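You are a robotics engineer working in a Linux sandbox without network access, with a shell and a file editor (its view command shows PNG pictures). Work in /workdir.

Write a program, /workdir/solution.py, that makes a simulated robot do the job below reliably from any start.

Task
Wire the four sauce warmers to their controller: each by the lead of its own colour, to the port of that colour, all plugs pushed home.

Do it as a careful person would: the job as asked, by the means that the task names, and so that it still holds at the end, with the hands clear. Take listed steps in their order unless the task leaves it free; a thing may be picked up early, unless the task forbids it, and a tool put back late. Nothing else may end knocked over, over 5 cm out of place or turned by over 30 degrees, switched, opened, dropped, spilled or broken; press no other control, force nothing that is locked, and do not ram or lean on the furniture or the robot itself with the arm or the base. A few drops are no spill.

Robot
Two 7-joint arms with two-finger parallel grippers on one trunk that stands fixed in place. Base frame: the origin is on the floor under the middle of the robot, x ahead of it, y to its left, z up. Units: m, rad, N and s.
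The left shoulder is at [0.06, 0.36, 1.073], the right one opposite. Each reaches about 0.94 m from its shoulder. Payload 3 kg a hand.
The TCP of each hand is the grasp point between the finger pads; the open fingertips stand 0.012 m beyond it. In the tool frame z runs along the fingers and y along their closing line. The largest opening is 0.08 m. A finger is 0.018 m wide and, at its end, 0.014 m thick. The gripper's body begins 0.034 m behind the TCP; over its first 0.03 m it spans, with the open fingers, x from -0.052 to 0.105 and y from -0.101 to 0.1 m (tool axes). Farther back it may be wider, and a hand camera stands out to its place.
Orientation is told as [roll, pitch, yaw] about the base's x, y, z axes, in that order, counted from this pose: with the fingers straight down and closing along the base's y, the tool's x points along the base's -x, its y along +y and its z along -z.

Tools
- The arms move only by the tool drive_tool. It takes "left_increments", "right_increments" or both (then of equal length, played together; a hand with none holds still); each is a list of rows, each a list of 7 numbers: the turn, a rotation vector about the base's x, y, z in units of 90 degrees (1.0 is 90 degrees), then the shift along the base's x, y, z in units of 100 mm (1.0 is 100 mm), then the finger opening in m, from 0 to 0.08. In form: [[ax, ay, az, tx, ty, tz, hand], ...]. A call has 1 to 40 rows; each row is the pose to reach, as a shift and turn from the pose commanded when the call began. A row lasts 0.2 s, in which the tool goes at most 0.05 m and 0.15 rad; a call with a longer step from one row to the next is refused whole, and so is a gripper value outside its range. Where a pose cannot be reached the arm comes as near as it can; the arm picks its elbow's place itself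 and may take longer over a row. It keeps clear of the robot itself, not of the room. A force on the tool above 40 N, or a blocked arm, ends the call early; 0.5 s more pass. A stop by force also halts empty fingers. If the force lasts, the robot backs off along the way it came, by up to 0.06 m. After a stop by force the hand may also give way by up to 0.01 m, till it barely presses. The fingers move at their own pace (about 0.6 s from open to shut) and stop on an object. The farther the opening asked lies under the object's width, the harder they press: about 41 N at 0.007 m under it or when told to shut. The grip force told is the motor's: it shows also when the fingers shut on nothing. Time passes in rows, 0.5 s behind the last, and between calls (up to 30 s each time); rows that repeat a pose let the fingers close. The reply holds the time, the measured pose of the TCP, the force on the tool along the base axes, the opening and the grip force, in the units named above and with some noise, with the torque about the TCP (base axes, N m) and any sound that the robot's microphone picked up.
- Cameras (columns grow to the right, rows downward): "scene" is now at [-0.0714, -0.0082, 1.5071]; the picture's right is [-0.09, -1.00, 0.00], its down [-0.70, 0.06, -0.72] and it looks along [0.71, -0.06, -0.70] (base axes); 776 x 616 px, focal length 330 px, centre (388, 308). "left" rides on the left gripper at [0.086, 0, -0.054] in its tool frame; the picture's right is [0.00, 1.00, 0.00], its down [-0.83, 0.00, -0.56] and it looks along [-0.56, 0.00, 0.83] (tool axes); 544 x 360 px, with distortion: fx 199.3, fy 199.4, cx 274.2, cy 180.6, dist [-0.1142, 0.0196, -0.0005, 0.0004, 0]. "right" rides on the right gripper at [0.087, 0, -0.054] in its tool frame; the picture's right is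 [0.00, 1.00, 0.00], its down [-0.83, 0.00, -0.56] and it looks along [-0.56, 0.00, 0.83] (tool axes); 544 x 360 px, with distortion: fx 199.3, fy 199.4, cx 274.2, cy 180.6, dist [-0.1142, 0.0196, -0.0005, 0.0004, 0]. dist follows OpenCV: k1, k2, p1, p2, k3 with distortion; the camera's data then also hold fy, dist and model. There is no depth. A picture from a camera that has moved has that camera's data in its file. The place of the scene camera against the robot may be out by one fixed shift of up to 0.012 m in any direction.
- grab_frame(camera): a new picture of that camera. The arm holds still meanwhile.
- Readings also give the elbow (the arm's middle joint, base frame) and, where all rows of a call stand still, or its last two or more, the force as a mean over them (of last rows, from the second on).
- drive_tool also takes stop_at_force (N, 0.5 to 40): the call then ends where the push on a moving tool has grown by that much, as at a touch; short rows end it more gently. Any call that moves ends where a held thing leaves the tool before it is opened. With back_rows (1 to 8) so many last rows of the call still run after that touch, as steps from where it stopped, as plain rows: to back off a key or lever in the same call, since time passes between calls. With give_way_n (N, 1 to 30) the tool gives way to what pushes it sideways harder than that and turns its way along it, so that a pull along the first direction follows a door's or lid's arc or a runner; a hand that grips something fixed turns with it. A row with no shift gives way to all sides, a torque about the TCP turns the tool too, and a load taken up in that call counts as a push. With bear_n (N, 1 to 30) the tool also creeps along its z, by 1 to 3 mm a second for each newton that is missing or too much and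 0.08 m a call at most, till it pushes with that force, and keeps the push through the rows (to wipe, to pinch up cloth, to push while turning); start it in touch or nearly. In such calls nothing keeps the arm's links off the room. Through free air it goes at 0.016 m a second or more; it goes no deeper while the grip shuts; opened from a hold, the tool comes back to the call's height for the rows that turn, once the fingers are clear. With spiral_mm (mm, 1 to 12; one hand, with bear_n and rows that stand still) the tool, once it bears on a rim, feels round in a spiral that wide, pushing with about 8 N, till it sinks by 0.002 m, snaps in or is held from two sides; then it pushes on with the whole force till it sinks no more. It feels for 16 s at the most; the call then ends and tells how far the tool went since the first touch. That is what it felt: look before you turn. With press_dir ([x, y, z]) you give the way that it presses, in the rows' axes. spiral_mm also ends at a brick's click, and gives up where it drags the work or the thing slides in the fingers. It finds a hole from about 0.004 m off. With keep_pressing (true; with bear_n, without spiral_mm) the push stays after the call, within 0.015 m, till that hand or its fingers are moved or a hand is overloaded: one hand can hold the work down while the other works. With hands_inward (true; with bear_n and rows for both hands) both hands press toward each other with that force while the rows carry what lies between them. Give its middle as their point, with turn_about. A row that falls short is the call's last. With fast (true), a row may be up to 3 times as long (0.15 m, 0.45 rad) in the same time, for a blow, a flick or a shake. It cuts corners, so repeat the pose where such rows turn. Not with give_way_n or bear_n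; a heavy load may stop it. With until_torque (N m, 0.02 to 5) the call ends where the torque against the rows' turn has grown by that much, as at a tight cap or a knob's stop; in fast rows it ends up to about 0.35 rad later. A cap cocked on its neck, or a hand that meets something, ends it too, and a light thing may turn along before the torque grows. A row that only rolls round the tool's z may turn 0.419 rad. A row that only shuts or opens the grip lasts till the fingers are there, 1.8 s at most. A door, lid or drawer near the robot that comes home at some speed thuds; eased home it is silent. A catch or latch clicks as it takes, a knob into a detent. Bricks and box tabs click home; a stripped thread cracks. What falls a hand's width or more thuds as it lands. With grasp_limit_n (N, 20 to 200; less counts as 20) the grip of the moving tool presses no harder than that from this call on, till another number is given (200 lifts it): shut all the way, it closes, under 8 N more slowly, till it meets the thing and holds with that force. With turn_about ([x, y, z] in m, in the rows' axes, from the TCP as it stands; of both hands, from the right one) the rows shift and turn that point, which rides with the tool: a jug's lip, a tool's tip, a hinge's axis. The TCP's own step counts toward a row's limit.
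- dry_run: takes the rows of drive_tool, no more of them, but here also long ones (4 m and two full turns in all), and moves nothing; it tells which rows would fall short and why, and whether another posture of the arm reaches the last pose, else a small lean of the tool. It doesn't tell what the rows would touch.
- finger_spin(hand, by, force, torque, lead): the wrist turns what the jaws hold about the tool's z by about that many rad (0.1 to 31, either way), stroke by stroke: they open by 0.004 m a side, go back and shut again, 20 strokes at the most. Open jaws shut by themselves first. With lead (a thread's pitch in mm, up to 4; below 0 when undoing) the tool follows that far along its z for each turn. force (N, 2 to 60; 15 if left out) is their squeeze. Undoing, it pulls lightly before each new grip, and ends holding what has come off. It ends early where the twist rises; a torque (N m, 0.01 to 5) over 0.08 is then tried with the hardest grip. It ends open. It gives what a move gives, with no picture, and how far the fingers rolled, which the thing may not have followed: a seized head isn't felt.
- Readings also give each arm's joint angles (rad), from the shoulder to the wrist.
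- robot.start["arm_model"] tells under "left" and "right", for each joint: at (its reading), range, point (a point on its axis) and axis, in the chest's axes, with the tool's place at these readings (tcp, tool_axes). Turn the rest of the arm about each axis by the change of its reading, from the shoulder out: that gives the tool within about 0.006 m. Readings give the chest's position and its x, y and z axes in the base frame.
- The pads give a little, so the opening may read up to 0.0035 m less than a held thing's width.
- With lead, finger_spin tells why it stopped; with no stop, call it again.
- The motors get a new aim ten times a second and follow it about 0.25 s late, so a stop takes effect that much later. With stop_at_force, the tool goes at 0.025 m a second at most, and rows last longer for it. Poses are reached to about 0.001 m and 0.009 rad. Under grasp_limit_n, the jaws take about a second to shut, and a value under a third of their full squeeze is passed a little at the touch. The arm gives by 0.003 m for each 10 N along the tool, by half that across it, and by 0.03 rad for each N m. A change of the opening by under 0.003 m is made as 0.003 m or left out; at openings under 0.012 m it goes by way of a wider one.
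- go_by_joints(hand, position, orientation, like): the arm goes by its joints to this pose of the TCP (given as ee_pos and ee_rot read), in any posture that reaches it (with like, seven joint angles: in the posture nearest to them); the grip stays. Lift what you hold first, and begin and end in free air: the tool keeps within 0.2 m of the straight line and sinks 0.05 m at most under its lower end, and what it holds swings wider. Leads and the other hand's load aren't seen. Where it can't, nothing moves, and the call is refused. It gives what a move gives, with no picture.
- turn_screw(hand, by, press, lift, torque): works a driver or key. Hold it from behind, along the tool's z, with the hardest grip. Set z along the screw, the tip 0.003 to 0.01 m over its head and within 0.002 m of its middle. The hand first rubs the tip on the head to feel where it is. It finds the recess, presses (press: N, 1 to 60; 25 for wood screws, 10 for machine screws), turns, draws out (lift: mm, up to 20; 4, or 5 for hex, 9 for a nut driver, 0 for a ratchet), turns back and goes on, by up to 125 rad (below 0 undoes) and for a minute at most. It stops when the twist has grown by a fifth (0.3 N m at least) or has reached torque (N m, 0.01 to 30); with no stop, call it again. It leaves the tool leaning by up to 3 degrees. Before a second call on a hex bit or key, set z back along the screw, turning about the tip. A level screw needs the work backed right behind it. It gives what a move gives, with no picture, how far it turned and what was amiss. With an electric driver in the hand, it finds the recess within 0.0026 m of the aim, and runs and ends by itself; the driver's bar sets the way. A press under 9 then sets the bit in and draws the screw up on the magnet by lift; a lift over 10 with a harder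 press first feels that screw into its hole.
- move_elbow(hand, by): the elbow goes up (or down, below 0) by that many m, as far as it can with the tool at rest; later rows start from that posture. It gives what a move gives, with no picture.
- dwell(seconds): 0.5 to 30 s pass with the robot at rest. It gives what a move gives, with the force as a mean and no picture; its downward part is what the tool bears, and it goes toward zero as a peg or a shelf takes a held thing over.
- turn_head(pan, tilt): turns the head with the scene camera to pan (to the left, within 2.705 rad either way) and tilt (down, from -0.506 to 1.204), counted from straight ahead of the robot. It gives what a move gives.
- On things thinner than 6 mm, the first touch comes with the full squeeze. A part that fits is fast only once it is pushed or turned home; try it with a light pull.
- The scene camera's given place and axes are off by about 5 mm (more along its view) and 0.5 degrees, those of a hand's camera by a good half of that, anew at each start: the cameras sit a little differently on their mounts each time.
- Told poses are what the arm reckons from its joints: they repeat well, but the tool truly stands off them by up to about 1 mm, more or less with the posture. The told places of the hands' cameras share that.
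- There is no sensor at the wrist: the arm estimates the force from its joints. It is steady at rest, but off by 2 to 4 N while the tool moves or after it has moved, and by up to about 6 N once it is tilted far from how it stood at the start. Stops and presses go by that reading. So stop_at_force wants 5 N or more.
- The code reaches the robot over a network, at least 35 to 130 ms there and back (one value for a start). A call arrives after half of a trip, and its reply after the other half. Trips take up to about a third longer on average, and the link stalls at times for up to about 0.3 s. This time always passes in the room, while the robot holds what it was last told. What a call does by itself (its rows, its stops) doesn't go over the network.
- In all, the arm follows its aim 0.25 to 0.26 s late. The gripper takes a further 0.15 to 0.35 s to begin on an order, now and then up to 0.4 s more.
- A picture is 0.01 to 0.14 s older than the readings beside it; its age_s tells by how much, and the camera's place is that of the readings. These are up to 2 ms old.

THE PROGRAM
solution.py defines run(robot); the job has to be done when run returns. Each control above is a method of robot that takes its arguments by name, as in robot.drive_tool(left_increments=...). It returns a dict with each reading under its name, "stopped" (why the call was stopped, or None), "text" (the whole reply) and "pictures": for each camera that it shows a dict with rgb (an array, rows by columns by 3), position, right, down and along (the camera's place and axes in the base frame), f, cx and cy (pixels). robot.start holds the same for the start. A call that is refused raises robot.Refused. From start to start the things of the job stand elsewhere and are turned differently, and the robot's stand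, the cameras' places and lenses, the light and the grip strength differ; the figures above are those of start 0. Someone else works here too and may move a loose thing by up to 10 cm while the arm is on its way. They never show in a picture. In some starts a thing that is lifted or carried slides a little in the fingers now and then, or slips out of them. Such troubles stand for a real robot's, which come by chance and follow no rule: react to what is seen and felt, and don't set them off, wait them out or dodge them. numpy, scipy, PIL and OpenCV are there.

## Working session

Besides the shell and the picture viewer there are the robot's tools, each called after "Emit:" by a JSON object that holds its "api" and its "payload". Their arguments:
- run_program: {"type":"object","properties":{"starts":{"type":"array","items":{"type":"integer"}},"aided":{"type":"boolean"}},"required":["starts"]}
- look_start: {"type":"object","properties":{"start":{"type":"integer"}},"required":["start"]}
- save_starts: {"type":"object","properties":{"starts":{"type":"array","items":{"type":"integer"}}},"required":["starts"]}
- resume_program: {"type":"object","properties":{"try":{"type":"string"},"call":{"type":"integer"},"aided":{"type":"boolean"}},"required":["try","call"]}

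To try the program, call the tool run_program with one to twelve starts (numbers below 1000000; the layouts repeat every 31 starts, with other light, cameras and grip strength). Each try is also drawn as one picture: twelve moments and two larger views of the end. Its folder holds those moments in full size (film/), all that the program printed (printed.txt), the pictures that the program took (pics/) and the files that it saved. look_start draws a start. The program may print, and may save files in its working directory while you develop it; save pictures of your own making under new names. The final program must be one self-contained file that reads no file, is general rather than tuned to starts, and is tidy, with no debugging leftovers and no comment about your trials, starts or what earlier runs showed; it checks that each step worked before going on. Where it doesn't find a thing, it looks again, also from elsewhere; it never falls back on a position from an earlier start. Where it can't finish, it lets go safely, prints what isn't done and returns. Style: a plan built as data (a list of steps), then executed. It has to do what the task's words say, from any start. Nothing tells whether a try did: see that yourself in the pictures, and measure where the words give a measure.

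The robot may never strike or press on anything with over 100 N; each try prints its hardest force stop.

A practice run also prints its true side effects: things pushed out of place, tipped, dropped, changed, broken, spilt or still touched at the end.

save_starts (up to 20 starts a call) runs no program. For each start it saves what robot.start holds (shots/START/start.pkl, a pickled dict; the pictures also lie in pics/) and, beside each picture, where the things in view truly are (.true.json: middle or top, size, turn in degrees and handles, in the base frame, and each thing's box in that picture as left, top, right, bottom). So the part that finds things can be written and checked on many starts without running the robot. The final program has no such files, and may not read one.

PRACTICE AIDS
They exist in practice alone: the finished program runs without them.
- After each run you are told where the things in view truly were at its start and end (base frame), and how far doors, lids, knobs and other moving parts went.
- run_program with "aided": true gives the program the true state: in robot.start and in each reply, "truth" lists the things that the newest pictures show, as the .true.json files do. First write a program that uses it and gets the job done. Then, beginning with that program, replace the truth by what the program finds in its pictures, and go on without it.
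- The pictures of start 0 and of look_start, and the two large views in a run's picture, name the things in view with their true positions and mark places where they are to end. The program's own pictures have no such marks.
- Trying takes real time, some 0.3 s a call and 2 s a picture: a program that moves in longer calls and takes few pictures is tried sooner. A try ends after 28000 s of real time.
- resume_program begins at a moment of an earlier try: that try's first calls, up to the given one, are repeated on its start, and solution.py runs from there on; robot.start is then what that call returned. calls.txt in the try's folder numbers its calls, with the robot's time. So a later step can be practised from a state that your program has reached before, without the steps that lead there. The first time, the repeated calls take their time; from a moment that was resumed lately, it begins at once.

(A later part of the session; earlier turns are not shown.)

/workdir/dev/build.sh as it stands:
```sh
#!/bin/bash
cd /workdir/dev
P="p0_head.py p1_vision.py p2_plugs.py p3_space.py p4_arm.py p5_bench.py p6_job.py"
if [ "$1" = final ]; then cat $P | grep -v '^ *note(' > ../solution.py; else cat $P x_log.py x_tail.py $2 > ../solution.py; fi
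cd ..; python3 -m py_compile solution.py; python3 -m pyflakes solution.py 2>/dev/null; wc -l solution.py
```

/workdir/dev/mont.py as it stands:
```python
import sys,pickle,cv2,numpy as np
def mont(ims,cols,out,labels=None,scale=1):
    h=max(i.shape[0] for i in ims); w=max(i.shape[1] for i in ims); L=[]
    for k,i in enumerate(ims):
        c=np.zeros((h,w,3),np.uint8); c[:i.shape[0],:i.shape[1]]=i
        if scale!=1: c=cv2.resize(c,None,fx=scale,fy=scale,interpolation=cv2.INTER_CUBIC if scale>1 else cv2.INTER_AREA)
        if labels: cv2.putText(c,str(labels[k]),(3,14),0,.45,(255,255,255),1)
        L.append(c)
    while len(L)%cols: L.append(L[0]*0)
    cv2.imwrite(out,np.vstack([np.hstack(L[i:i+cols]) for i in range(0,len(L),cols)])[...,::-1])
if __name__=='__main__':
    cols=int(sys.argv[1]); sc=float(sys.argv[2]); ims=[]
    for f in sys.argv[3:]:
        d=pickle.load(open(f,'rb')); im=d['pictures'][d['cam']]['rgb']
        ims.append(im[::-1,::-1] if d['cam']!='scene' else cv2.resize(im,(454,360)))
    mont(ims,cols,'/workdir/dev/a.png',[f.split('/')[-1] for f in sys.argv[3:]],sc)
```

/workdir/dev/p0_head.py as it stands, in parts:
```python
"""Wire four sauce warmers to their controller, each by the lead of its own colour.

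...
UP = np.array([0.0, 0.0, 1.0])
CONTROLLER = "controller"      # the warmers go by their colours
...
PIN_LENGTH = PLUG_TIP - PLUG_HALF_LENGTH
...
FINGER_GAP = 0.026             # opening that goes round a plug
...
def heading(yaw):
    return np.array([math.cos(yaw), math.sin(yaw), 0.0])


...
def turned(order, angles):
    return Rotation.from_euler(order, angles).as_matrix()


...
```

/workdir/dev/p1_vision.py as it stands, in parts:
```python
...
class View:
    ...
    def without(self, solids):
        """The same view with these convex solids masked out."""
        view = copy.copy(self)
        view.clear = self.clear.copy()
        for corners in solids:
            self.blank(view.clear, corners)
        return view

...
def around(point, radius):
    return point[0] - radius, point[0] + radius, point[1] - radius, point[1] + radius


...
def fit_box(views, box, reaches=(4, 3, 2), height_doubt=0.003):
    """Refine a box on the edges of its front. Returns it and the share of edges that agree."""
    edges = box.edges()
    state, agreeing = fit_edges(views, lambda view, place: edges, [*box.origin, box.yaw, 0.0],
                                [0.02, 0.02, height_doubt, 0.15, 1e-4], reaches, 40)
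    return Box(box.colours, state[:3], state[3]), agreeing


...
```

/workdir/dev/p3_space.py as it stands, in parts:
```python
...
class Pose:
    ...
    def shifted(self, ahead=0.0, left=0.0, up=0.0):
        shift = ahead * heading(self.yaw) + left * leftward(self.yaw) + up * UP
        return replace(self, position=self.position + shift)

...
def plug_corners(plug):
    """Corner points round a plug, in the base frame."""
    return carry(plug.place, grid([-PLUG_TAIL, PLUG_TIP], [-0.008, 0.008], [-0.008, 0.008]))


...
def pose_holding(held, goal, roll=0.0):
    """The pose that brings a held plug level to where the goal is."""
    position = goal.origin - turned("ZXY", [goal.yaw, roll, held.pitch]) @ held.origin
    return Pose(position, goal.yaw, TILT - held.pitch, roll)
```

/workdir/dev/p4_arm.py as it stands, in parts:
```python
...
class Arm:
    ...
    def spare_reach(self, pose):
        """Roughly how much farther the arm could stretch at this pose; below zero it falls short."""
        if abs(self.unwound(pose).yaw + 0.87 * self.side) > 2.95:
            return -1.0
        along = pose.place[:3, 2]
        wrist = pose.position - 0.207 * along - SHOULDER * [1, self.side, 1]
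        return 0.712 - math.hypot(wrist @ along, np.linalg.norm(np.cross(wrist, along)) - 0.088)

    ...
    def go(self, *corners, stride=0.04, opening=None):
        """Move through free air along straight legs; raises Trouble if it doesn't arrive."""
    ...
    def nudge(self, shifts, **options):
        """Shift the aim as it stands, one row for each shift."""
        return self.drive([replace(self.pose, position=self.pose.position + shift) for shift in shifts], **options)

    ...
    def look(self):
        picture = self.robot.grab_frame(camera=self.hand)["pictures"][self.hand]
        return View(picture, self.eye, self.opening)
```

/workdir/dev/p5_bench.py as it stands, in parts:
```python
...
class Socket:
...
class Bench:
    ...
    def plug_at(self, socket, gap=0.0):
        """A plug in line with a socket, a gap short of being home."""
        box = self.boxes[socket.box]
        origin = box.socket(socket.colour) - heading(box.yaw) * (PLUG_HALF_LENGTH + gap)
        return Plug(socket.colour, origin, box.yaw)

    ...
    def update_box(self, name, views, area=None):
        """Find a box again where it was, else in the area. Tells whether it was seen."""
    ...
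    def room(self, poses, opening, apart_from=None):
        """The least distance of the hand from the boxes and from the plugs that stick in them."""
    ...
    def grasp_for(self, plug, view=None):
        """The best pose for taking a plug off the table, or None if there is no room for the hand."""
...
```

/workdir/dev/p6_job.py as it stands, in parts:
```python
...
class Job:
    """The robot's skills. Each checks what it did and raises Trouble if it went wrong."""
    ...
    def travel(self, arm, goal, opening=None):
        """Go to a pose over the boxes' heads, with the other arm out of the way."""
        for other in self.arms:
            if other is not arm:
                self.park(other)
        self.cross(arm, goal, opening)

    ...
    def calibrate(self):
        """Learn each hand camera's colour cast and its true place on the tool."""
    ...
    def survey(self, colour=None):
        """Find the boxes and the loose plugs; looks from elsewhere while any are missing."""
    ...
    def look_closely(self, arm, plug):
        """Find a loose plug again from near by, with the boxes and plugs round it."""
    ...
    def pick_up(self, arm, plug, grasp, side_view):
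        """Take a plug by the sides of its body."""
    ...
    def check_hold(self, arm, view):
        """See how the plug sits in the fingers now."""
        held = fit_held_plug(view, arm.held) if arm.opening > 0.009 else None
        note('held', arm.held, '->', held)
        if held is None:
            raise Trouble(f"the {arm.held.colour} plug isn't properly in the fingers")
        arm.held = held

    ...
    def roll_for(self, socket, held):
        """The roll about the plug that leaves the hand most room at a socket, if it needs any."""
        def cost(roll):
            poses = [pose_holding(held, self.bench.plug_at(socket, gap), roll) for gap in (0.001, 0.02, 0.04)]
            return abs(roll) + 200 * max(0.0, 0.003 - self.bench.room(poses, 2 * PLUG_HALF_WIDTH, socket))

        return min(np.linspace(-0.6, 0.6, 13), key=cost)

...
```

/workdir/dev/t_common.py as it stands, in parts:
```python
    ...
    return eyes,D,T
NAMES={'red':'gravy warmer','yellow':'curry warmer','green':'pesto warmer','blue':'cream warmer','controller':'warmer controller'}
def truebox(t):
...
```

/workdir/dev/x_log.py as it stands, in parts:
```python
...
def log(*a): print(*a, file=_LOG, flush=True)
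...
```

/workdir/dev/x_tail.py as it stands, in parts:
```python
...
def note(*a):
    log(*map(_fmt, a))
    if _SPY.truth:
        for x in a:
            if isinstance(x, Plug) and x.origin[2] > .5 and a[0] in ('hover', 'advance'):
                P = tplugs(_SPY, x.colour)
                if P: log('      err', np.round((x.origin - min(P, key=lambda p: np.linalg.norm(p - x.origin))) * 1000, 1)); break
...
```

View /workdir/dev/a.png

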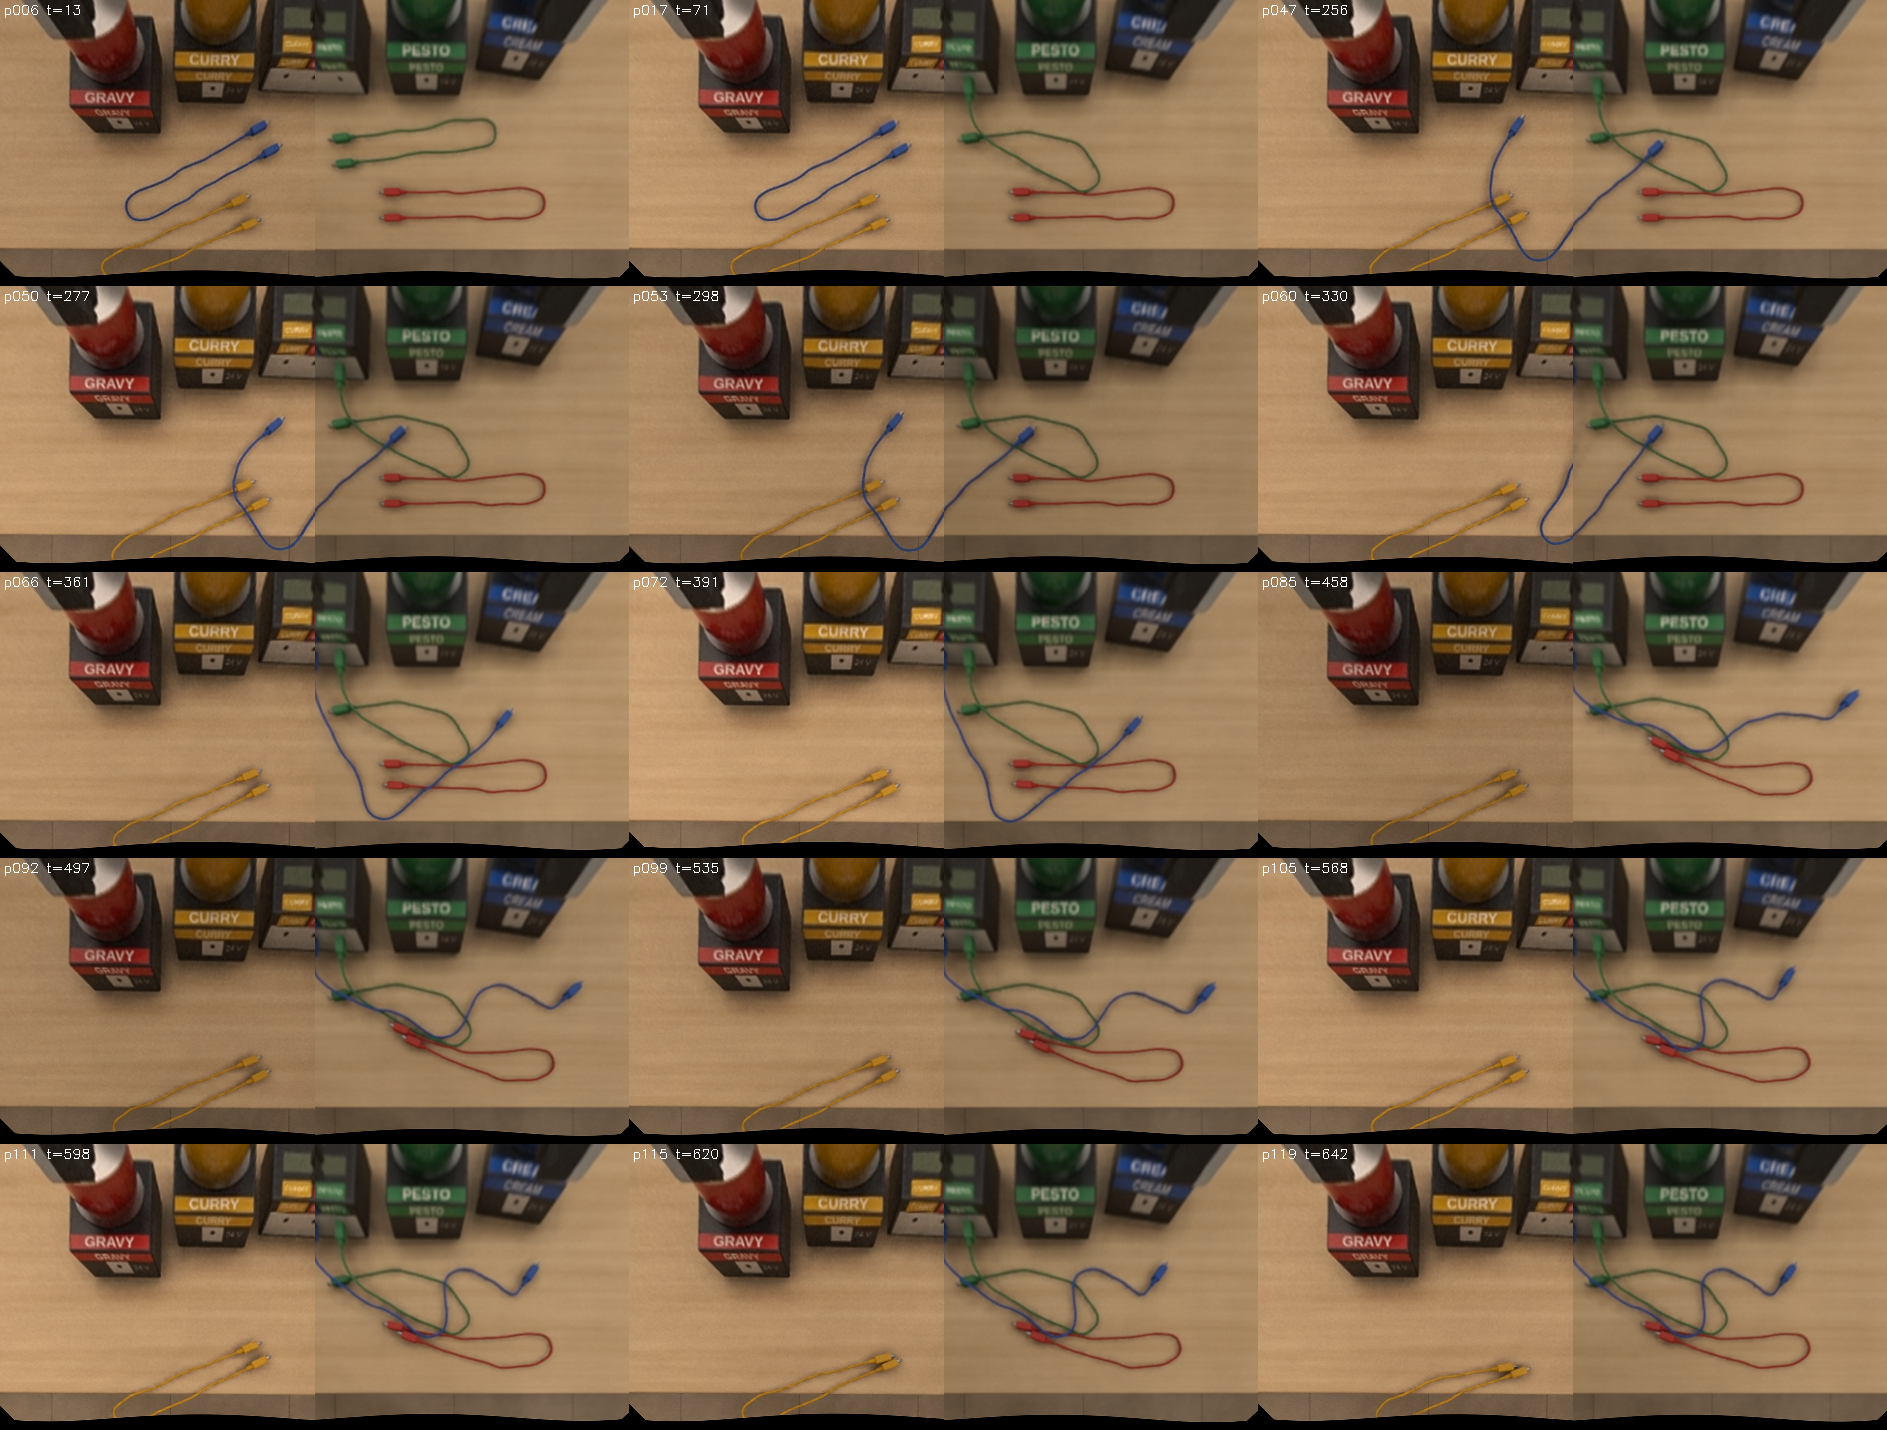

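```bash
cd /workdir/runs && for s in 0 2 3 20; do echo == $s; awk '/^box /{f=1;print;next} f&&/^  #/{ if ($0 ~ /pic/) {f=0} else print } /^(seat|NO SNAP)/{print}' 012_start$s/log.txt | sed -E 's/^  #[0-9]+ \[[0-9. s]+\] //; s/op 0\.0([0-9]+)/o\1/' | cut -c1-125 | awk 'NR<=400' | grep -v "o2[0-9][0-9]\|o80\|o79" | head -60; done
```

```text
== 0
box [781.  -55.1 775. ] y9.8
r3 [0.7616, -0.1267, 0.7841] [0.003, -0.359, 0.175] F [-2.4, -0.7, 0.7] o12   
r11 [0.7723, -0.1248, 0.7837] [-0.002, -0.349, 0.174] F [-18.0, -5.7, 4.4] o12   
r3 [0.7748, -0.1252, 0.784] [-0.001, -0.348, 0.173] F [-17.8, -7.1, 4.6] o12   
r3 [0.7762, -0.1251, 0.784] [-0.001, -0.348, 0.174] F [-18.3, -8.9, 4.6] o12   
r3 [0.7787, -0.1254, 0.7837] [-0.001, -0.348, 0.174] F [-18.6, -8.4, 4.7] o12   
r3 [0.7812, -0.1254, 0.7836] [-0.003, -0.348, 0.173] F [-19.9, -9.4, 2.8] o12   
r3 [0.7847, -0.1253, 0.7834] [-0.004, -0.349, 0.174] F [-12.5, -5.9, 2.1] o12   
r2 [0.7847, -0.1253, 0.7833] [-0.002, -0.351, 0.175] F [-6.6, -3.9, 1.2] o12   
NO SNAP
box [766.8 -54.8 774.6] y4.4
r3 [0.7409, -0.1231, 0.7822] [0.005, -0.354, 0.07] F [-1.3, -2.1, 2.6] o12   
r11 [0.7536, -0.1229, 0.783] [0.002, -0.347, 0.075] F [-14.3, -2.2, 5.7] o12   ['heard: snap']
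r2 [0.7536, -0.1229, 0.783] [0.004, -0.349, 0.075] F [-7.0, -0.3, 3.9] o12   
seat the green port 0.0017
box [766.3 -55.3 774.6] y5.0
l3 [0.7347, -0.0797, 0.7838] [-0.007, -0.328, 0.087] F [-2.7, -1.6, -0.7] o12   
l11 [0.7458, -0.0807, 0.7845] [-0.005, -0.323, 0.087] F [-17.2, 1.9, 3.0] o12   
l3 [0.7481, -0.0814, 0.7843] [-0.007, -0.323, 0.085] F [-16.3, -0.2, 2.6] o12   
l3 [0.749, -0.0813, 0.7844] [-0.007, -0.323, 0.084] F [-16.8, -0.7, 3.1] o12   
l3 [0.7515, -0.0812, 0.7844] [-0.007, -0.321, 0.085] F [-16.6, -0.6, 1.9] o12   ['heard: snap']
l2 [0.7515, -0.0812, 0.7843] [-0.007, -0.325, 0.084] F [-9.8, -2.1, 0.6] o12   
seat the blue port 0.0016
box [ 896.7 -372.5  775. ] y-18.7
r2 [0.8656, -0.3635, 0.783] [0.215, -0.36, -0.403] F [0.3, -1.1, 1.0] o12   
r11 [0.8768, -0.3653, 0.7834] [0.216, -0.351, -0.396] F [-19.0, 6.3, 5.5] o12   
r3 [0.8792, -0.3661, 0.7836] [0.216, -0.351, -0.398] F [-19.1, 6.4, 5.5] o12   
r3 [0.8805, -0.3665, 0.7835] [0.217, -0.349, -0.4] F [-21.6, 6.9, 6.1] o12   ['heard: snap']
r2 [0.8805, -0.3665, 0.7834] [0.216, -0.352, -0.402] F [-7.1, 4.7, 3.5] o12   
seat the blue warmer 0.0010
box [771.4 -58.4 774.1] y5.8
r3 [0.7342, 0.0049, 0.7845] [0.002, -0.429, 0.099] F [-0.7, -2.1, 0.5] o12   
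r11 [0.7462, 0.007, 0.7854] [0.0, -0.421, 0.1] F [-17.1, -3.2, 8.8] o12   ['heard: snap']
r2 [0.7461, 0.0069, 0.7853] [0.002, -0.426, 0.1] F [-8.5, 0.3, 6.4] o12   
seat the yellow port 0.0022
box [770.3  12.1 775. ] y37.5
l14 [0.7296, -0.0194, 0.8083] [0.0, -0.368, 0.653] F [-0.5, 1.0, -0.5] o12   
l3 [0.729, -0.0198, 0.7848] [-0.001, -0.368, 0.653] F [-1.3, 1.2, 1.2] o12   
box [798.3 143.4 774.2] y1.1
l15 [0.748, 0.1428, 0.8078] [0.002, -0.18, 0.026] F [-0.7, 0.9, -0.8] o12   
l3 [0.7481, 0.1422, 0.7832] [0.002, -0.181, 0.017] F [-0.1, 1.4, 0.2] o12   
box [772.3 -56.6 774.1] y4.9
r3 [0.7397, -0.0376, 0.7868] [0.004, -0.332, 0.092] F [-2.0, -1.0, 1.2] o12   
r11 [0.7505, -0.0366, 0.788] [0.0, -0.323, 0.091] F [-17.7, -4.9, 7.4] o12   ['heard: snap']
r2 [0.7505, -0.0365, 0.7879] [0.0, -0.326, 0.089] F [-8.9, -3.4, 5.6] o12   
seat the red port 0.0016
seat the green port 0.0014
seat the green warmer None
seat the blue port 0.0017
seat the blue warmer 0.0013
seat the yellow port 0.0021
seat the yellow warmer None
seat the red port 0.0018
seat the red warmer None
== 2
box [771.1   5.6 774.1] y-1.9
r3 [0.7367, -0.0602, 0.7827] [0.002, -0.333, -0.032] F [-0.1, -1.0, -0.3] o12   
r11 [0.7484, -0.0607, 0.7828] [-0.002, -0.326, -0.033] F [-16.4, -2.7, 3.9] o12   
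r3 [0.7506, -0.0608, 0.7827] [-0.002, -0.326, -0.033] F [-17.1, -2.5, 4.3] o12   ['heard: snap']
r2 [0.7505, -0.0608, 0.7827] [-0.002, -0.328, -0.035] F [-8.2, -1.1, 2.0] o12   
seat the green port 0.0014
box [771.2   5.2 775.7] y-2.0
l2 [0.7392, -0.0152, 0.7842] [0.0, -0.36, -0.037] F [0.2, -1.6, -0.4] o12   
l11 [0.7503, -0.0167, 0.7836] [0.004, -0.349, -0.04] F [-14.2, -0.3, 3.2] o12   ['heard: snap']
l2 [0.7503, -0.0167, 0.7835] [0.001, -0.353, -0.04] F [-6.7, -2.8, 1.0] o12   
seat the blue port 0.0016
box [ 795.1 -391.   775.1] y57.9
r17 [0.7662, -0.4366, 0.8088] [-0.003, -0.318, 1.008] F [1.0, 1.8, -0.2] o12   
r3 [0.7664, -0.4353, 0.784] [-0.001, -0.318, 1.018] F [0.0, 3.1, -0.8] o12   
box [ 789.5 -387.7  775.1] y59.5
r17 [0.7623, -0.433, 0.8092] [-0.003, -0.332, 1.032] F [0.8, 2.1, 0.0] o12   
r3 [0.7628, -0.4328, 0.7851] [-0.005, -0.325, 1.04] F [0.3, 2.7, 0.1] o12   
box [ 798.3 -392.5  775.1] y60.6
r15 [0.7721, -0.4389, 0.811] [-0.007, -0.342, 1.054] F [-0.1, 1.0, -1.1] o12   
r3 [0.772, -0.4382, 0.7855] [-0.002, -0.349, 1.061] F [-0.3, 1.2, 0.3] o12   
box [770.7   5.  774.2] y-2.1
r3 [0.741, 0.0279, 0.7835] [0.0, -0.346, -0.044] F [0.6, 0.3, 2.0] o12   
r11 [0.7513, 0.028, 0.7838] [-0.004, -0.337, -0.042] F [-17.6, -3.6, 5.5] o12   ['heard: snap, thud']
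r2 [0.7513, 0.028, 0.7838] [-0.002, -0.338, -0.04] F [-10.7, -1.9, 4.2] o12   
seat the red port 0.0022
seat the green port 0.0020
seat the green warmer None
seat the blue port 0.0014
seat the blue warmer None
seat the yellow port None
seat the yellow warmer None
seat the red port 0.0020
seat the red warmer None
== 3
box [779.6 -48.6 773.4] y6.8
r3 [0.7571, -0.1186, 0.7815] [0.003, -0.298, 0.117] F [-0.5, -1.6, 0.2] o123   
r11 [0.7674, -0.1174, 0.7824] [0.002, -0.293, 0.117] F [-19.3, -5.1, 7.1] o123   
r3 [0.7697, -0.1171, 0.7821] [0.002, -0.292, 0.117] F [-21.7, -6.1, 6.6] o123   ['heard: snap']
r2 [0.7697, -0.1171, 0.7821] [0.002, -0.295, 0.115] F [-9.3, -4.2, 2.4] o123   
seat the green port 0.0026
box [ 790.7 -284.9  773.8] y20.4
r8 [0.7419, -0.3037, 0.8064] [0.003, -0.382, 0.358] F [-0.8, -1.0, 1.1] o123   
r3 [0.7414, -0.3028, 0.7809] [0.003, -0.382, 0.358] F [0.2, 0.1, 2.3] o123   
box [ 782.1 -242.   773.5] y5.1
r8 [0.7301, -0.2469, 0.8065] [-0.005, -0.311, 0.093] F [-0.3, -1.2, 0.1] o12   
r3 [0.7306, -0.2465, 0.7809] [0.003, -0.311, 0.082] F [-1.0, -0.1, -0.7] o12   
box [ 788.3 -284.6  773.6] y22.8
r8 [0.7399, -0.3048, 0.8063] [-0.007, -0.332, 0.394] F [-0.3, -0.8, 0.6] o123   
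r3 [0.7406, -0.3048, 0.7819] [0.002, -0.337, 0.398] F [0.0, 0.7, 1.1] o123   
box [ 782.  -242.2  773.5] y6.0
r8 [0.7303, -0.2482, 0.8067] [0.0, -0.326, 0.104] F [-1.1, 0.1, 1.0] o123   
r3 [0.7295, -0.2471, 0.781] [0.0, -0.326, 0.106] F [0.5, -0.3, 0.5] o123   
box [ 794.4 -118.6  773.8] y-40.7
r14 [0.7545, -0.0838, 0.8081] [0.0, -0.314, -0.7] F [-1.3, -0.8, 1.5] o123   
r3 [0.7544, -0.0853, 0.7822] [-0.007, -0.318, -0.717] F [-0.6, -0.8, -0.1] o123   
box [ 780.4 -237.9  773.6] y5.0
r15 [0.7289, -0.2424, 0.8072] [0.005, -0.325, 0.087] F [-0.6, -1.7, 1.1] o12   
r3 [0.728, -0.2425, 0.7818] [-0.005, -0.322, 0.091] F [0.6, 0.0, 0.8] o12   
box [ 803.6 -108.1  773.5] y-38.2
r15 [0.7607, -0.0801, 0.8055] [0.529, -0.309, -0.829] F [-0.7, -1.8, 0.4] o123   
r3 [0.7605, -0.0794, 0.8006] [0.56, -0.321, -0.855] F [-14.4, -4.2, 32.6] o123   
r12 [0.6943, -0.0952, 0.7594] [-0.023, -0.284, -0.007] F [-2.1, -1.6, 5.2] o12   
r1 [0.6943, -0.0951, 0.7594] [-0.023, -0.286, -0.007] F [-0.4, -0.7, 1.2] o12 {'stop_at_force': 6.0} stopped in row 1 (right 
box [ 809.1 -121.9  774.1] y-30.8
r14 [0.7626, -0.0969, 0.803] [0.436, -0.394, -0.707] F [-2.5, -1.1, 0.4] o123   
r3 [0.7631, -0.0967, 0.8012] [0.475, -0.419, -0.728] F [-4.7, -1.8, 2.9] o123  stopped in row 3 (right hand): the force on th
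r11 [0.6939, -0.096, 0.7718] [-0.002, -0.298, -0.003] F [0.5, -0.9, 0.1] o123   ['stops so far: 1, the hardest at 40 N']
r4 [0.694, -0.0969, 0.7559] [-0.002, -0.298, -0.003] F [0.0, -0.2, 1.5] o123 {'stop_at_force': 6.0}  ['stops so far: 1, the h
box [780.4 -49.4 773.4] y7.2
l2 [0.7509, -0.0754, 0.783] [0.002, -0.321, 0.126] F [-0.6, -0.1, -0.9] o12   ['stops so far: 1, the hardest at 40 N']
l11 [0.762, -0.0758, 0.7819] [0.004, -0.312, 0.126] F [-13.5, -1.1, 0.9] o123   ['stops so far: 1, the hardest at 40 N']
l3 [0.7634, -0.0761, 0.7815] [0.004, -0.312, 0.126] F [-14.9, -0.5, 1.0] o123   ['stops so far: 1, the hardest at 40 N']
l3 [0.7653, -0.0765, 0.7815] [0.003, -0.312, 0.124] F [-15.7, -1.8, 1.9] o123   ['stops so far: 1, the hardest at 40 N']
l3 [0.7674, -0.0765, 0.7813] [0.002, -0.311, 0.124] F [-14.9, -4.3, 0.9] o123   ['stops so far: 1, the hardest at 40 N']
l3 [0.7696, -0.076, 0.7814] [0.002, -0.311, 0.124] F [-15.1, -4.0, 1.2] o123   ['stops so far: 1, the hardest at 40 N']
l3 [0.7721, -0.0757, 0.7812] [0.0, -0.31, 0.124] F [-13.3, -4.9, -0.2] o123   ['stops so far: 1, the hardest at 40 N']
l2 [0.7721, -0.0757, 0.7811] [-0.002, -0.312, 0.124] F [-6.9, -6.4, -1.2] o123   ['stops so far: 1, the hardest at 40 N']
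NO SNAP
box [785.8 -47.2 773.7] y7.6
l3 [0.7575, -0.074, 0.7841] [-0.004, -0.288, 0.129] F [-0.7, -0.5, -0.7] o123   ['stops so far: 1, the hardest at 40 N']
l11 [0.7691, -0.0735, 0.7824] [-0.002, -0.281, 0.129] F [-14.9, 1.6, 1.5] o123   ['stops so far: 1, the hardest at 40 N']
l3 [0.7699, -0.0738, 0.7823] [-0.002, -0.279, 0.128] F [-16.4, 0.1, 1.7] o123   ['stops so far: 1, the hardest at 40 N']
l3 [0.7718, -0.0743, 0.7823] [-0.002, -0.279, 0.128] F [-15.8, -0.1, 2.3] o123   ['stops so far: 1, the hardest at 40 N']
l3 [0.774, -0.0745, 0.7824] [-0.004, -0.278, 0.126] F [-15.4, -2.6, 1.2] o123   ['stops so far: 1, the hardest at 40 N']
l3 [0.7752, -0.0746, 0.7823] [-0.005, -0.278, 0.126] F [-15.4, -4.5, 2.0] o123   ['stops so far: 1, the hardest at 40 N']
l3 [0.7778, -0.0744, 0.7823] [-0.005, -0.278, 0.127] F [-16.1, -4.7, 1.6] o123   ['stops so far: 1, the hardest at 40 N']
l2 [0.7778, -0.0742, 0.7822] [-0.009, -0.281, 0.125] F [-2.1, -8.9, -1.7] o123   ['stops so far: 1, the hardest at 40 N']
NO SNAP
box [786.9 -45.5 773.4] y7.8
l3 [0.7575, -0.0719, 0.7826] [-0.002, -0.279, 0.136] F [-0.6, -0.3, 0.0] o123   ['stops so far: 1, the hardest at 40 N']
l11 [0.7696, -0.0719, 0.7826] [0.002, -0.274, 0.138] F [-15.3, 2.2, 2.9] o123   ['stops so far: 1, the hardest at 40 N']
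l3 [0.771, -0.0721, 0.7824] [0.0, -0.274, 0.136] F [-16.6, 1.3, 3.2] o123   ['stops so far: 1, the hardest at 40 N']
l3 [0.7733, -0.0725, 0.7826] [0.0, -0.274, 0.134] F [-15.3, 0.6, 3.0] o123   ['stops so far: 1, the hardest at 40 N']
l3 [0.7758, -0.0723, 0.7827] [-0.002, -0.272, 0.134] F [-16.3, -0.7, 2.7] o123   ['heard: snap', 'stops so far: 1, the hardes
== 20
box [765.2  49.2 773.8] y-1.1
r3 [0.7321, -0.0168, 0.7841] [0.001, -0.337, -0.019] F [0.0, 1.1, -0.3] o121   
r11 [0.7431, -0.0172, 0.7845] [-0.002, -0.321, -0.019] F [-14.6, -1.7, 3.8] o121   ['heard: snap']
r2 [0.7431, -0.0172, 0.7845] [-0.002, -0.321, -0.021] F [-9.0, -0.6, 2.4] o121   
seat the green port 0.0015
box [764.2  48.2 773.8] y-1.3
l3 [0.7295, 0.0261, 0.7817] [-0.001, -0.367, -0.024] F [-2.4, 0.4, -0.9] o123   
l11 [0.7402, 0.0265, 0.7818] [0.0, -0.361, -0.025] F [-17.1, 2.1, 1.8] o123   
l3 [0.7421, 0.0265, 0.7819] [0.0, -0.361, -0.023] F [-18.1, 3.1, 4.0] o123   ['heard: snap']
l2 [0.7421, 0.0265, 0.7819] [0.0, -0.363, -0.021] F [-8.9, 1.1, 2.0] o123   
l5 [0.7199, 0.0275, 0.8661] [0.002, -0.105, -0.023] F [-0.2, -1.2, -1.3] o8   
seat the blue port 0.0011
box [ 744.  -287.3  774.3] y1.0
r3 [0.7152, -0.288, 0.7842] [-0.005, -0.476, 0.024] F [0.7, 2.1, -1.2] o123   
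r11 [0.7249, -0.2858, 0.7838] [-0.002, -0.464, 0.025] F [-20.6, 4.1, 4.4] o123   
r3 [0.7263, -0.2858, 0.7836] [-0.002, -0.464, 0.023] F [-20.9, 3.6, 5.0] o123   
r3 [0.7277, -0.2858, 0.7835] [-0.002, -0.463, 0.021] F [-21.3, 3.1, 5.2] o123   
r3 [0.7299, -0.286, 0.783] [-0.002, -0.461, 0.021] F [-22.5, 3.3, 3.7] o123   
r3 [0.7342, -0.2867, 0.7827] [-0.004, -0.462, 0.021] F [-11.3, 2.7, 2.0] o123   
r3 [0.7368, -0.2873, 0.7825] [-0.004, -0.462, 0.021] F [-12.4, 4.0, 0.7] o123   
r2 [0.7368, -0.2873, 0.7825] [-0.003, -0.464, 0.021] F [-3.5, 4.8, -2.9] o123   
NO SNAP
box [764.5  48.7 773.4] y-1.7
r3 [0.7347, 0.0725, 0.7843] [0.0, -0.215, -0.028] F [0.6, -1.6, -0.2] o121   
r11 [0.7464, 0.0711, 0.7843] [-0.007, -0.206, -0.035] F [-14.4, -7.4, 4.4] o121   ['heard: snap']
r2 [0.7464, 0.0711, 0.7843] [-0.005, -0.208, -0.033] F [-7.4, -4.7, 2.6] o121   
r3 [0.7214, 0.0718, 0.8644] [0.0, -0.105, -0.033] F [-0.9, 0.6, 0.6] o8   
seat the red port 0.0023
seat the green port 0.0012
seat the green warmer None
seat the blue warmer None
seat the yellow warmer None
seat the red port 0.0022
seat the red warmer None
```

```bash
cd /workdir/runs && grep -n -B3 "isn't in sight" 012_start2/log.txt | grep pic | head -3;  grep -n -B3 "isn't in sight" 012_start20/log.txt | grep pic | head -3; grep -n -B3 "isn't in sight" 012_start0/log.txt | grep pic | head -5; grep -B3 "^box" 012_start0/log.txt | grep pic; grep -A3 "NO SNAP" 012_start*/log.txt | grep pic
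```

```text
300-  #224 pic 64 right
330-  #246 pic 70 right
360-  #268 pic 76 right
98-  #76 pic 24 right
128-  #98 pic 30 right
158-  #120 pic 36 right
65-  #52 pic 16 right
201-  #152 pic 45 right
370-  #278 pic 78 right
480-  #358 pic 100 left
510-  #380 pic 106 left
  #40 pic 14 right
  #105 pic 30 right
  #249 pic 71 left
  #300 pic 84 right
  #327 pic 91 right
  #352 pic 98 left
  #355 pic 99 left
  #534 pic 148 right
012_start0/log.txt-  #49 pic 15 right
012_start20/log.txt-  #370 pic 108 right
012_start3/log.txt-  #263 pic 73 left
012_start3/log.txt-  #275 pic 75 left
012_start3/log.txt-  #492 pic 132 left
012_start3/log.txt-  #508 pic 136 left
012_start3/log.txt-  #522 pic 139 left
012_start3/log.txt-  #554 pic 146 left
012_start3/log.txt-  #588 pic 154 left
012_start3/log.txt-  #602 pic 157 left
012_start3/log.txt-  #614 pic 159 left
012_start3/log.txt-  #646 pic 166 left
```

```bash
cd /workdir/dev && R=../runs && python3 mont.py 3 1.1 $R/012_start2/p064*.pkl $R/012_start20/p024*.pkl $R/012_start0/p016*.pkl $R/012_start0/p014*.pkl $R/012_start0/p015*.pkl $R/012_start20/p108*.pkl $R/012_start3/p073*.pkl $R/012_start3/p075*.pkl $R/012_start0/p100*.pkl
```

```text
(no output)
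```

View /workdir/dev/a.png

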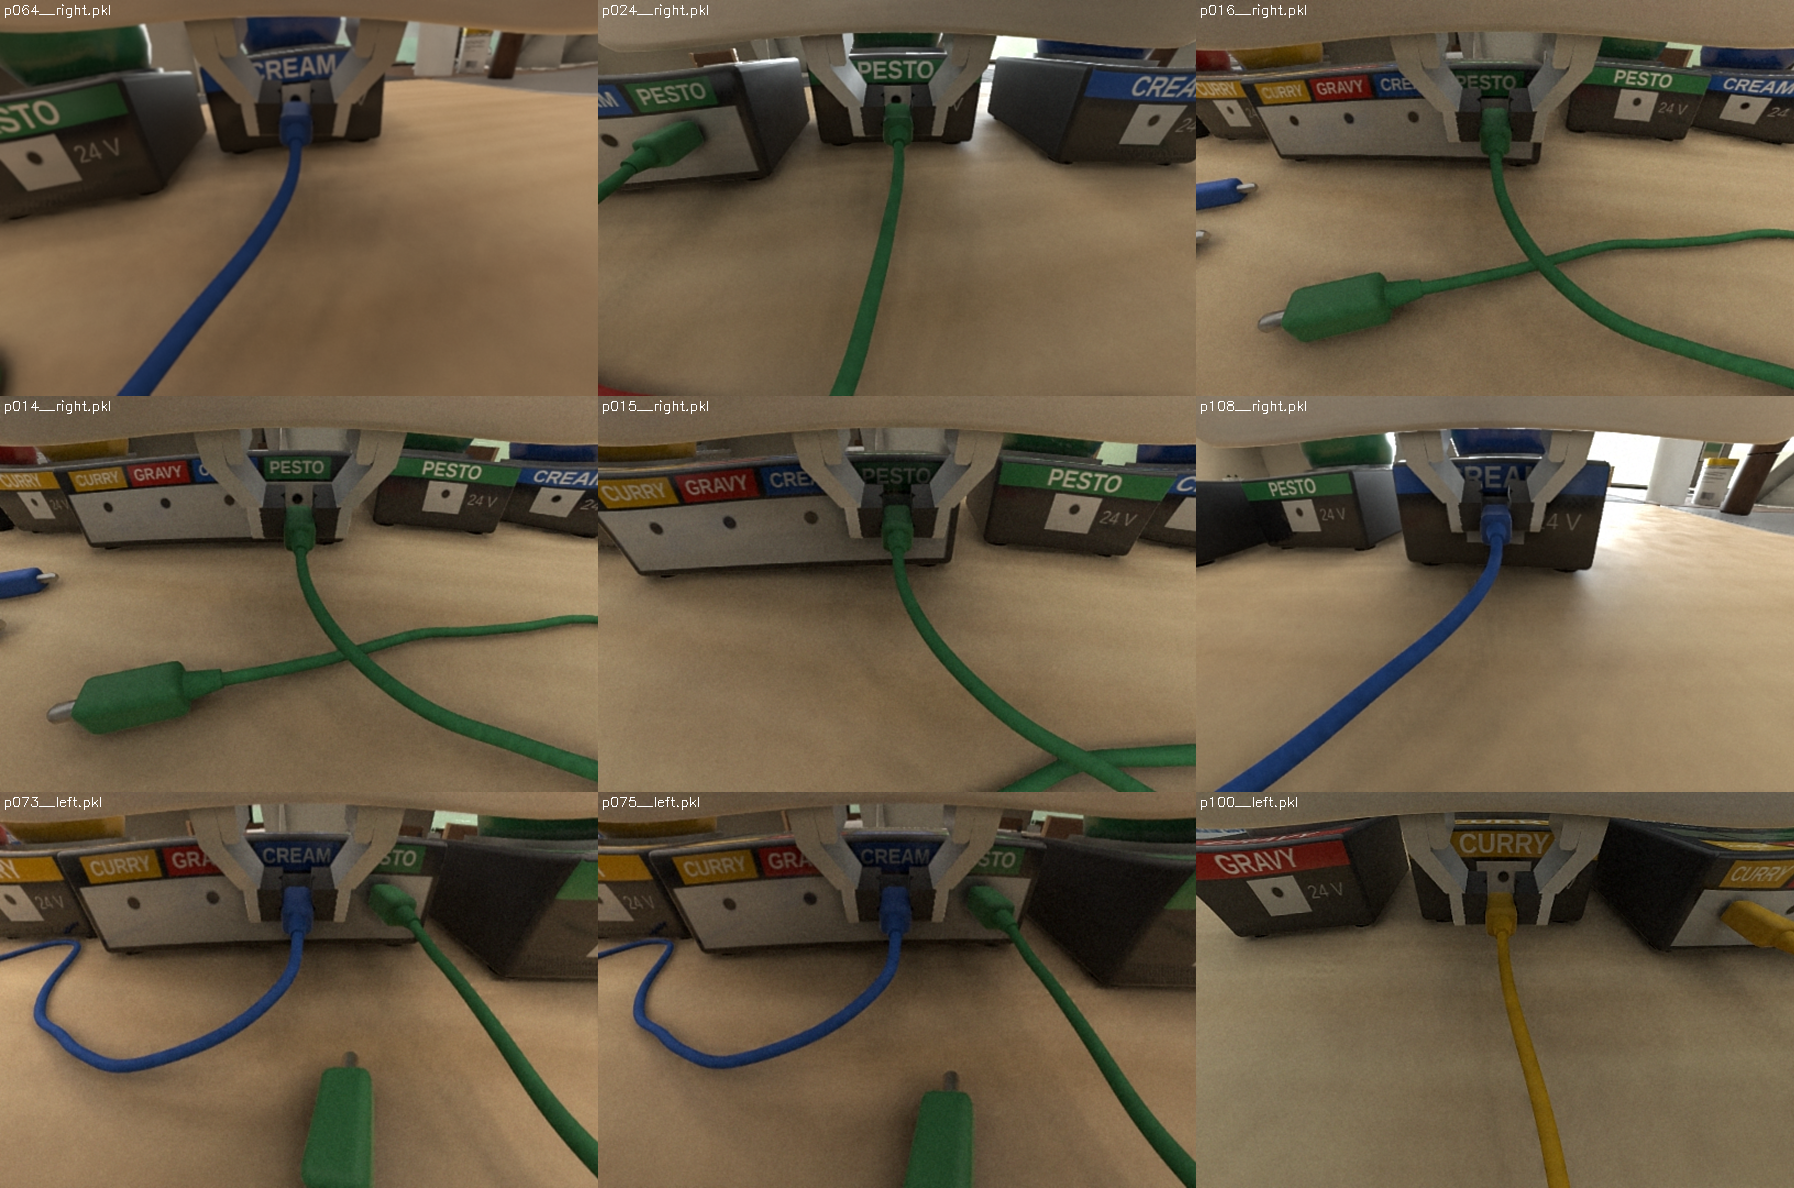

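```bash
cd /workdir/dev
cat > e_push.py <<'E'

def tr(spy, name):
    return [np.array(t['centre']) for t in spy.truth if t['name'] == name]
WN = {'red':'gravy warmer','yellow':'curry warmer','green':'pesto warmer','blue':'cream warmer','controller':'warmer controller'}
def state(spy, arm, socket, yaw):
    b = tr(spy, WN[socket.box]); P = tr(spy, arm.held.colour + ' plug')
    if not b or not P: return None
    p = min(P, key=lambda p: np.linalg.norm(p - arm.pose.position))
    R = turned('z', -yaw)
    return R @ b[0] * 1000, R @ p * 1000
def _run(spy):
    job = Job(spy); bench = job.bench
    job.calibrate(); job.survey(); bench.table_z = 0.74
    cands = []
    for plug in bench.loose:
        g = bench.grasp_for(plug)
        if g is not None:
            for arm in job.arms:
                if arm.side * plug.origin[1] > 0 and arm.spare_reach(g) > 0.01: cands.append((bench.room([g], FINGER_GAP) + (plug.colour in ('yellow', 'green')) * .1, len(cands), plug, arm))
    _, _, plug, arm = max(cands)
    plug, view = job.look_closely(arm, plug)
    job.pick_up(arm, plug, bench.grasp_for(plug), view)
    arm.held = replace(arm.held, pitch=0.0)
    c = 'yellow' if arm.side > 0 else 'green'
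    for socket in (Socket(CONTROLLER, c), Socket(c, c)):
      for how in ('slow', 'down', 'fast'):
        roll = job.roll_for(socket, arm.held)
        aim = bench.plug_at(socket, 0.035)
        pose = pose_holding(arm.held, aim, roll)
        job.travel(arm, pose.shifted(up=0.045))
        v1 = arm.look()
        ok = bench.update_box(socket.box, [v1], around(aim.origin, 0.1)); b1 = bench.boxes[socket.box]
        aim = bench.plug_at(socket, 0.035); pose = pose_holding(arm.held, aim, roll)
        arm.go(pose, stride=0.012)
        v2 = arm.look()
        job.check_hold(arm, v2); arm.held = replace(arm.held, pitch=0.0)
        box, ag = fit_box([v1, v2.without([plug_corners(aim)])], b1, height_doubt=0.001)
        note('BOX', socket, how, ok, b1, box, ag, 'roll', roll)
        bench.boxes[socket.box] = box
        arm.go(pose_holding(arm.held, bench.plug_at(socket, PIN_LENGTH + 0.003), roll), stride=0.01)
        way = heading(box.yaw); R = turned('z', -box.yaw)
        arm.look(); s0 = state(spy, arm, socket, box.yaw); p0 = arm.pose.position.copy(); f0 = arm.force.copy()
        log('  gap0', np.round(s0[1] - s0[0]))
        def rec(rep, tag=''):
            s = state(spy, arm, socket, box.yaw)
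            log('   ', how, tag, 'hand', np.round(R @ (arm.pose.position - p0) * 1000, 1), 'F', np.round(R @ (arm.force - f0), 1), 'box', np.round(s[0] - s0[0])[:2], 'plug', np.round(s[1] - s0[1]), 'SNAP' if 'snap' in rep['text'] else '', rep['stopped'] or '')
            return 'snap' in rep['text']
        if how == 'fast':
            rep = arm.nudge([way * 0.024] * 2); arm.look(); rec(rep)
        else:
            after = 0
            for k in range(16):
                shift = way * (0.004 if k == 0 else 0.002)
                if how == 'down' and k == 3: shift = shift - UP * 0.002
                rep = arm.nudge([shift, shift])
                if k % 3 == 2 or 'snap' in rep['text']: arm.look()
                if rec(rep, k) or after: after += 1
                if after > (4 if how == 'slow' else 0): break
            arm.look(); rec(rep, 'end')
        rep = arm.nudge([-way * 0.04] * 2); arm.look(); rec(rep, 'out')
E
./build.sh dev e_push.py
```

```text
1462 solution.py
```

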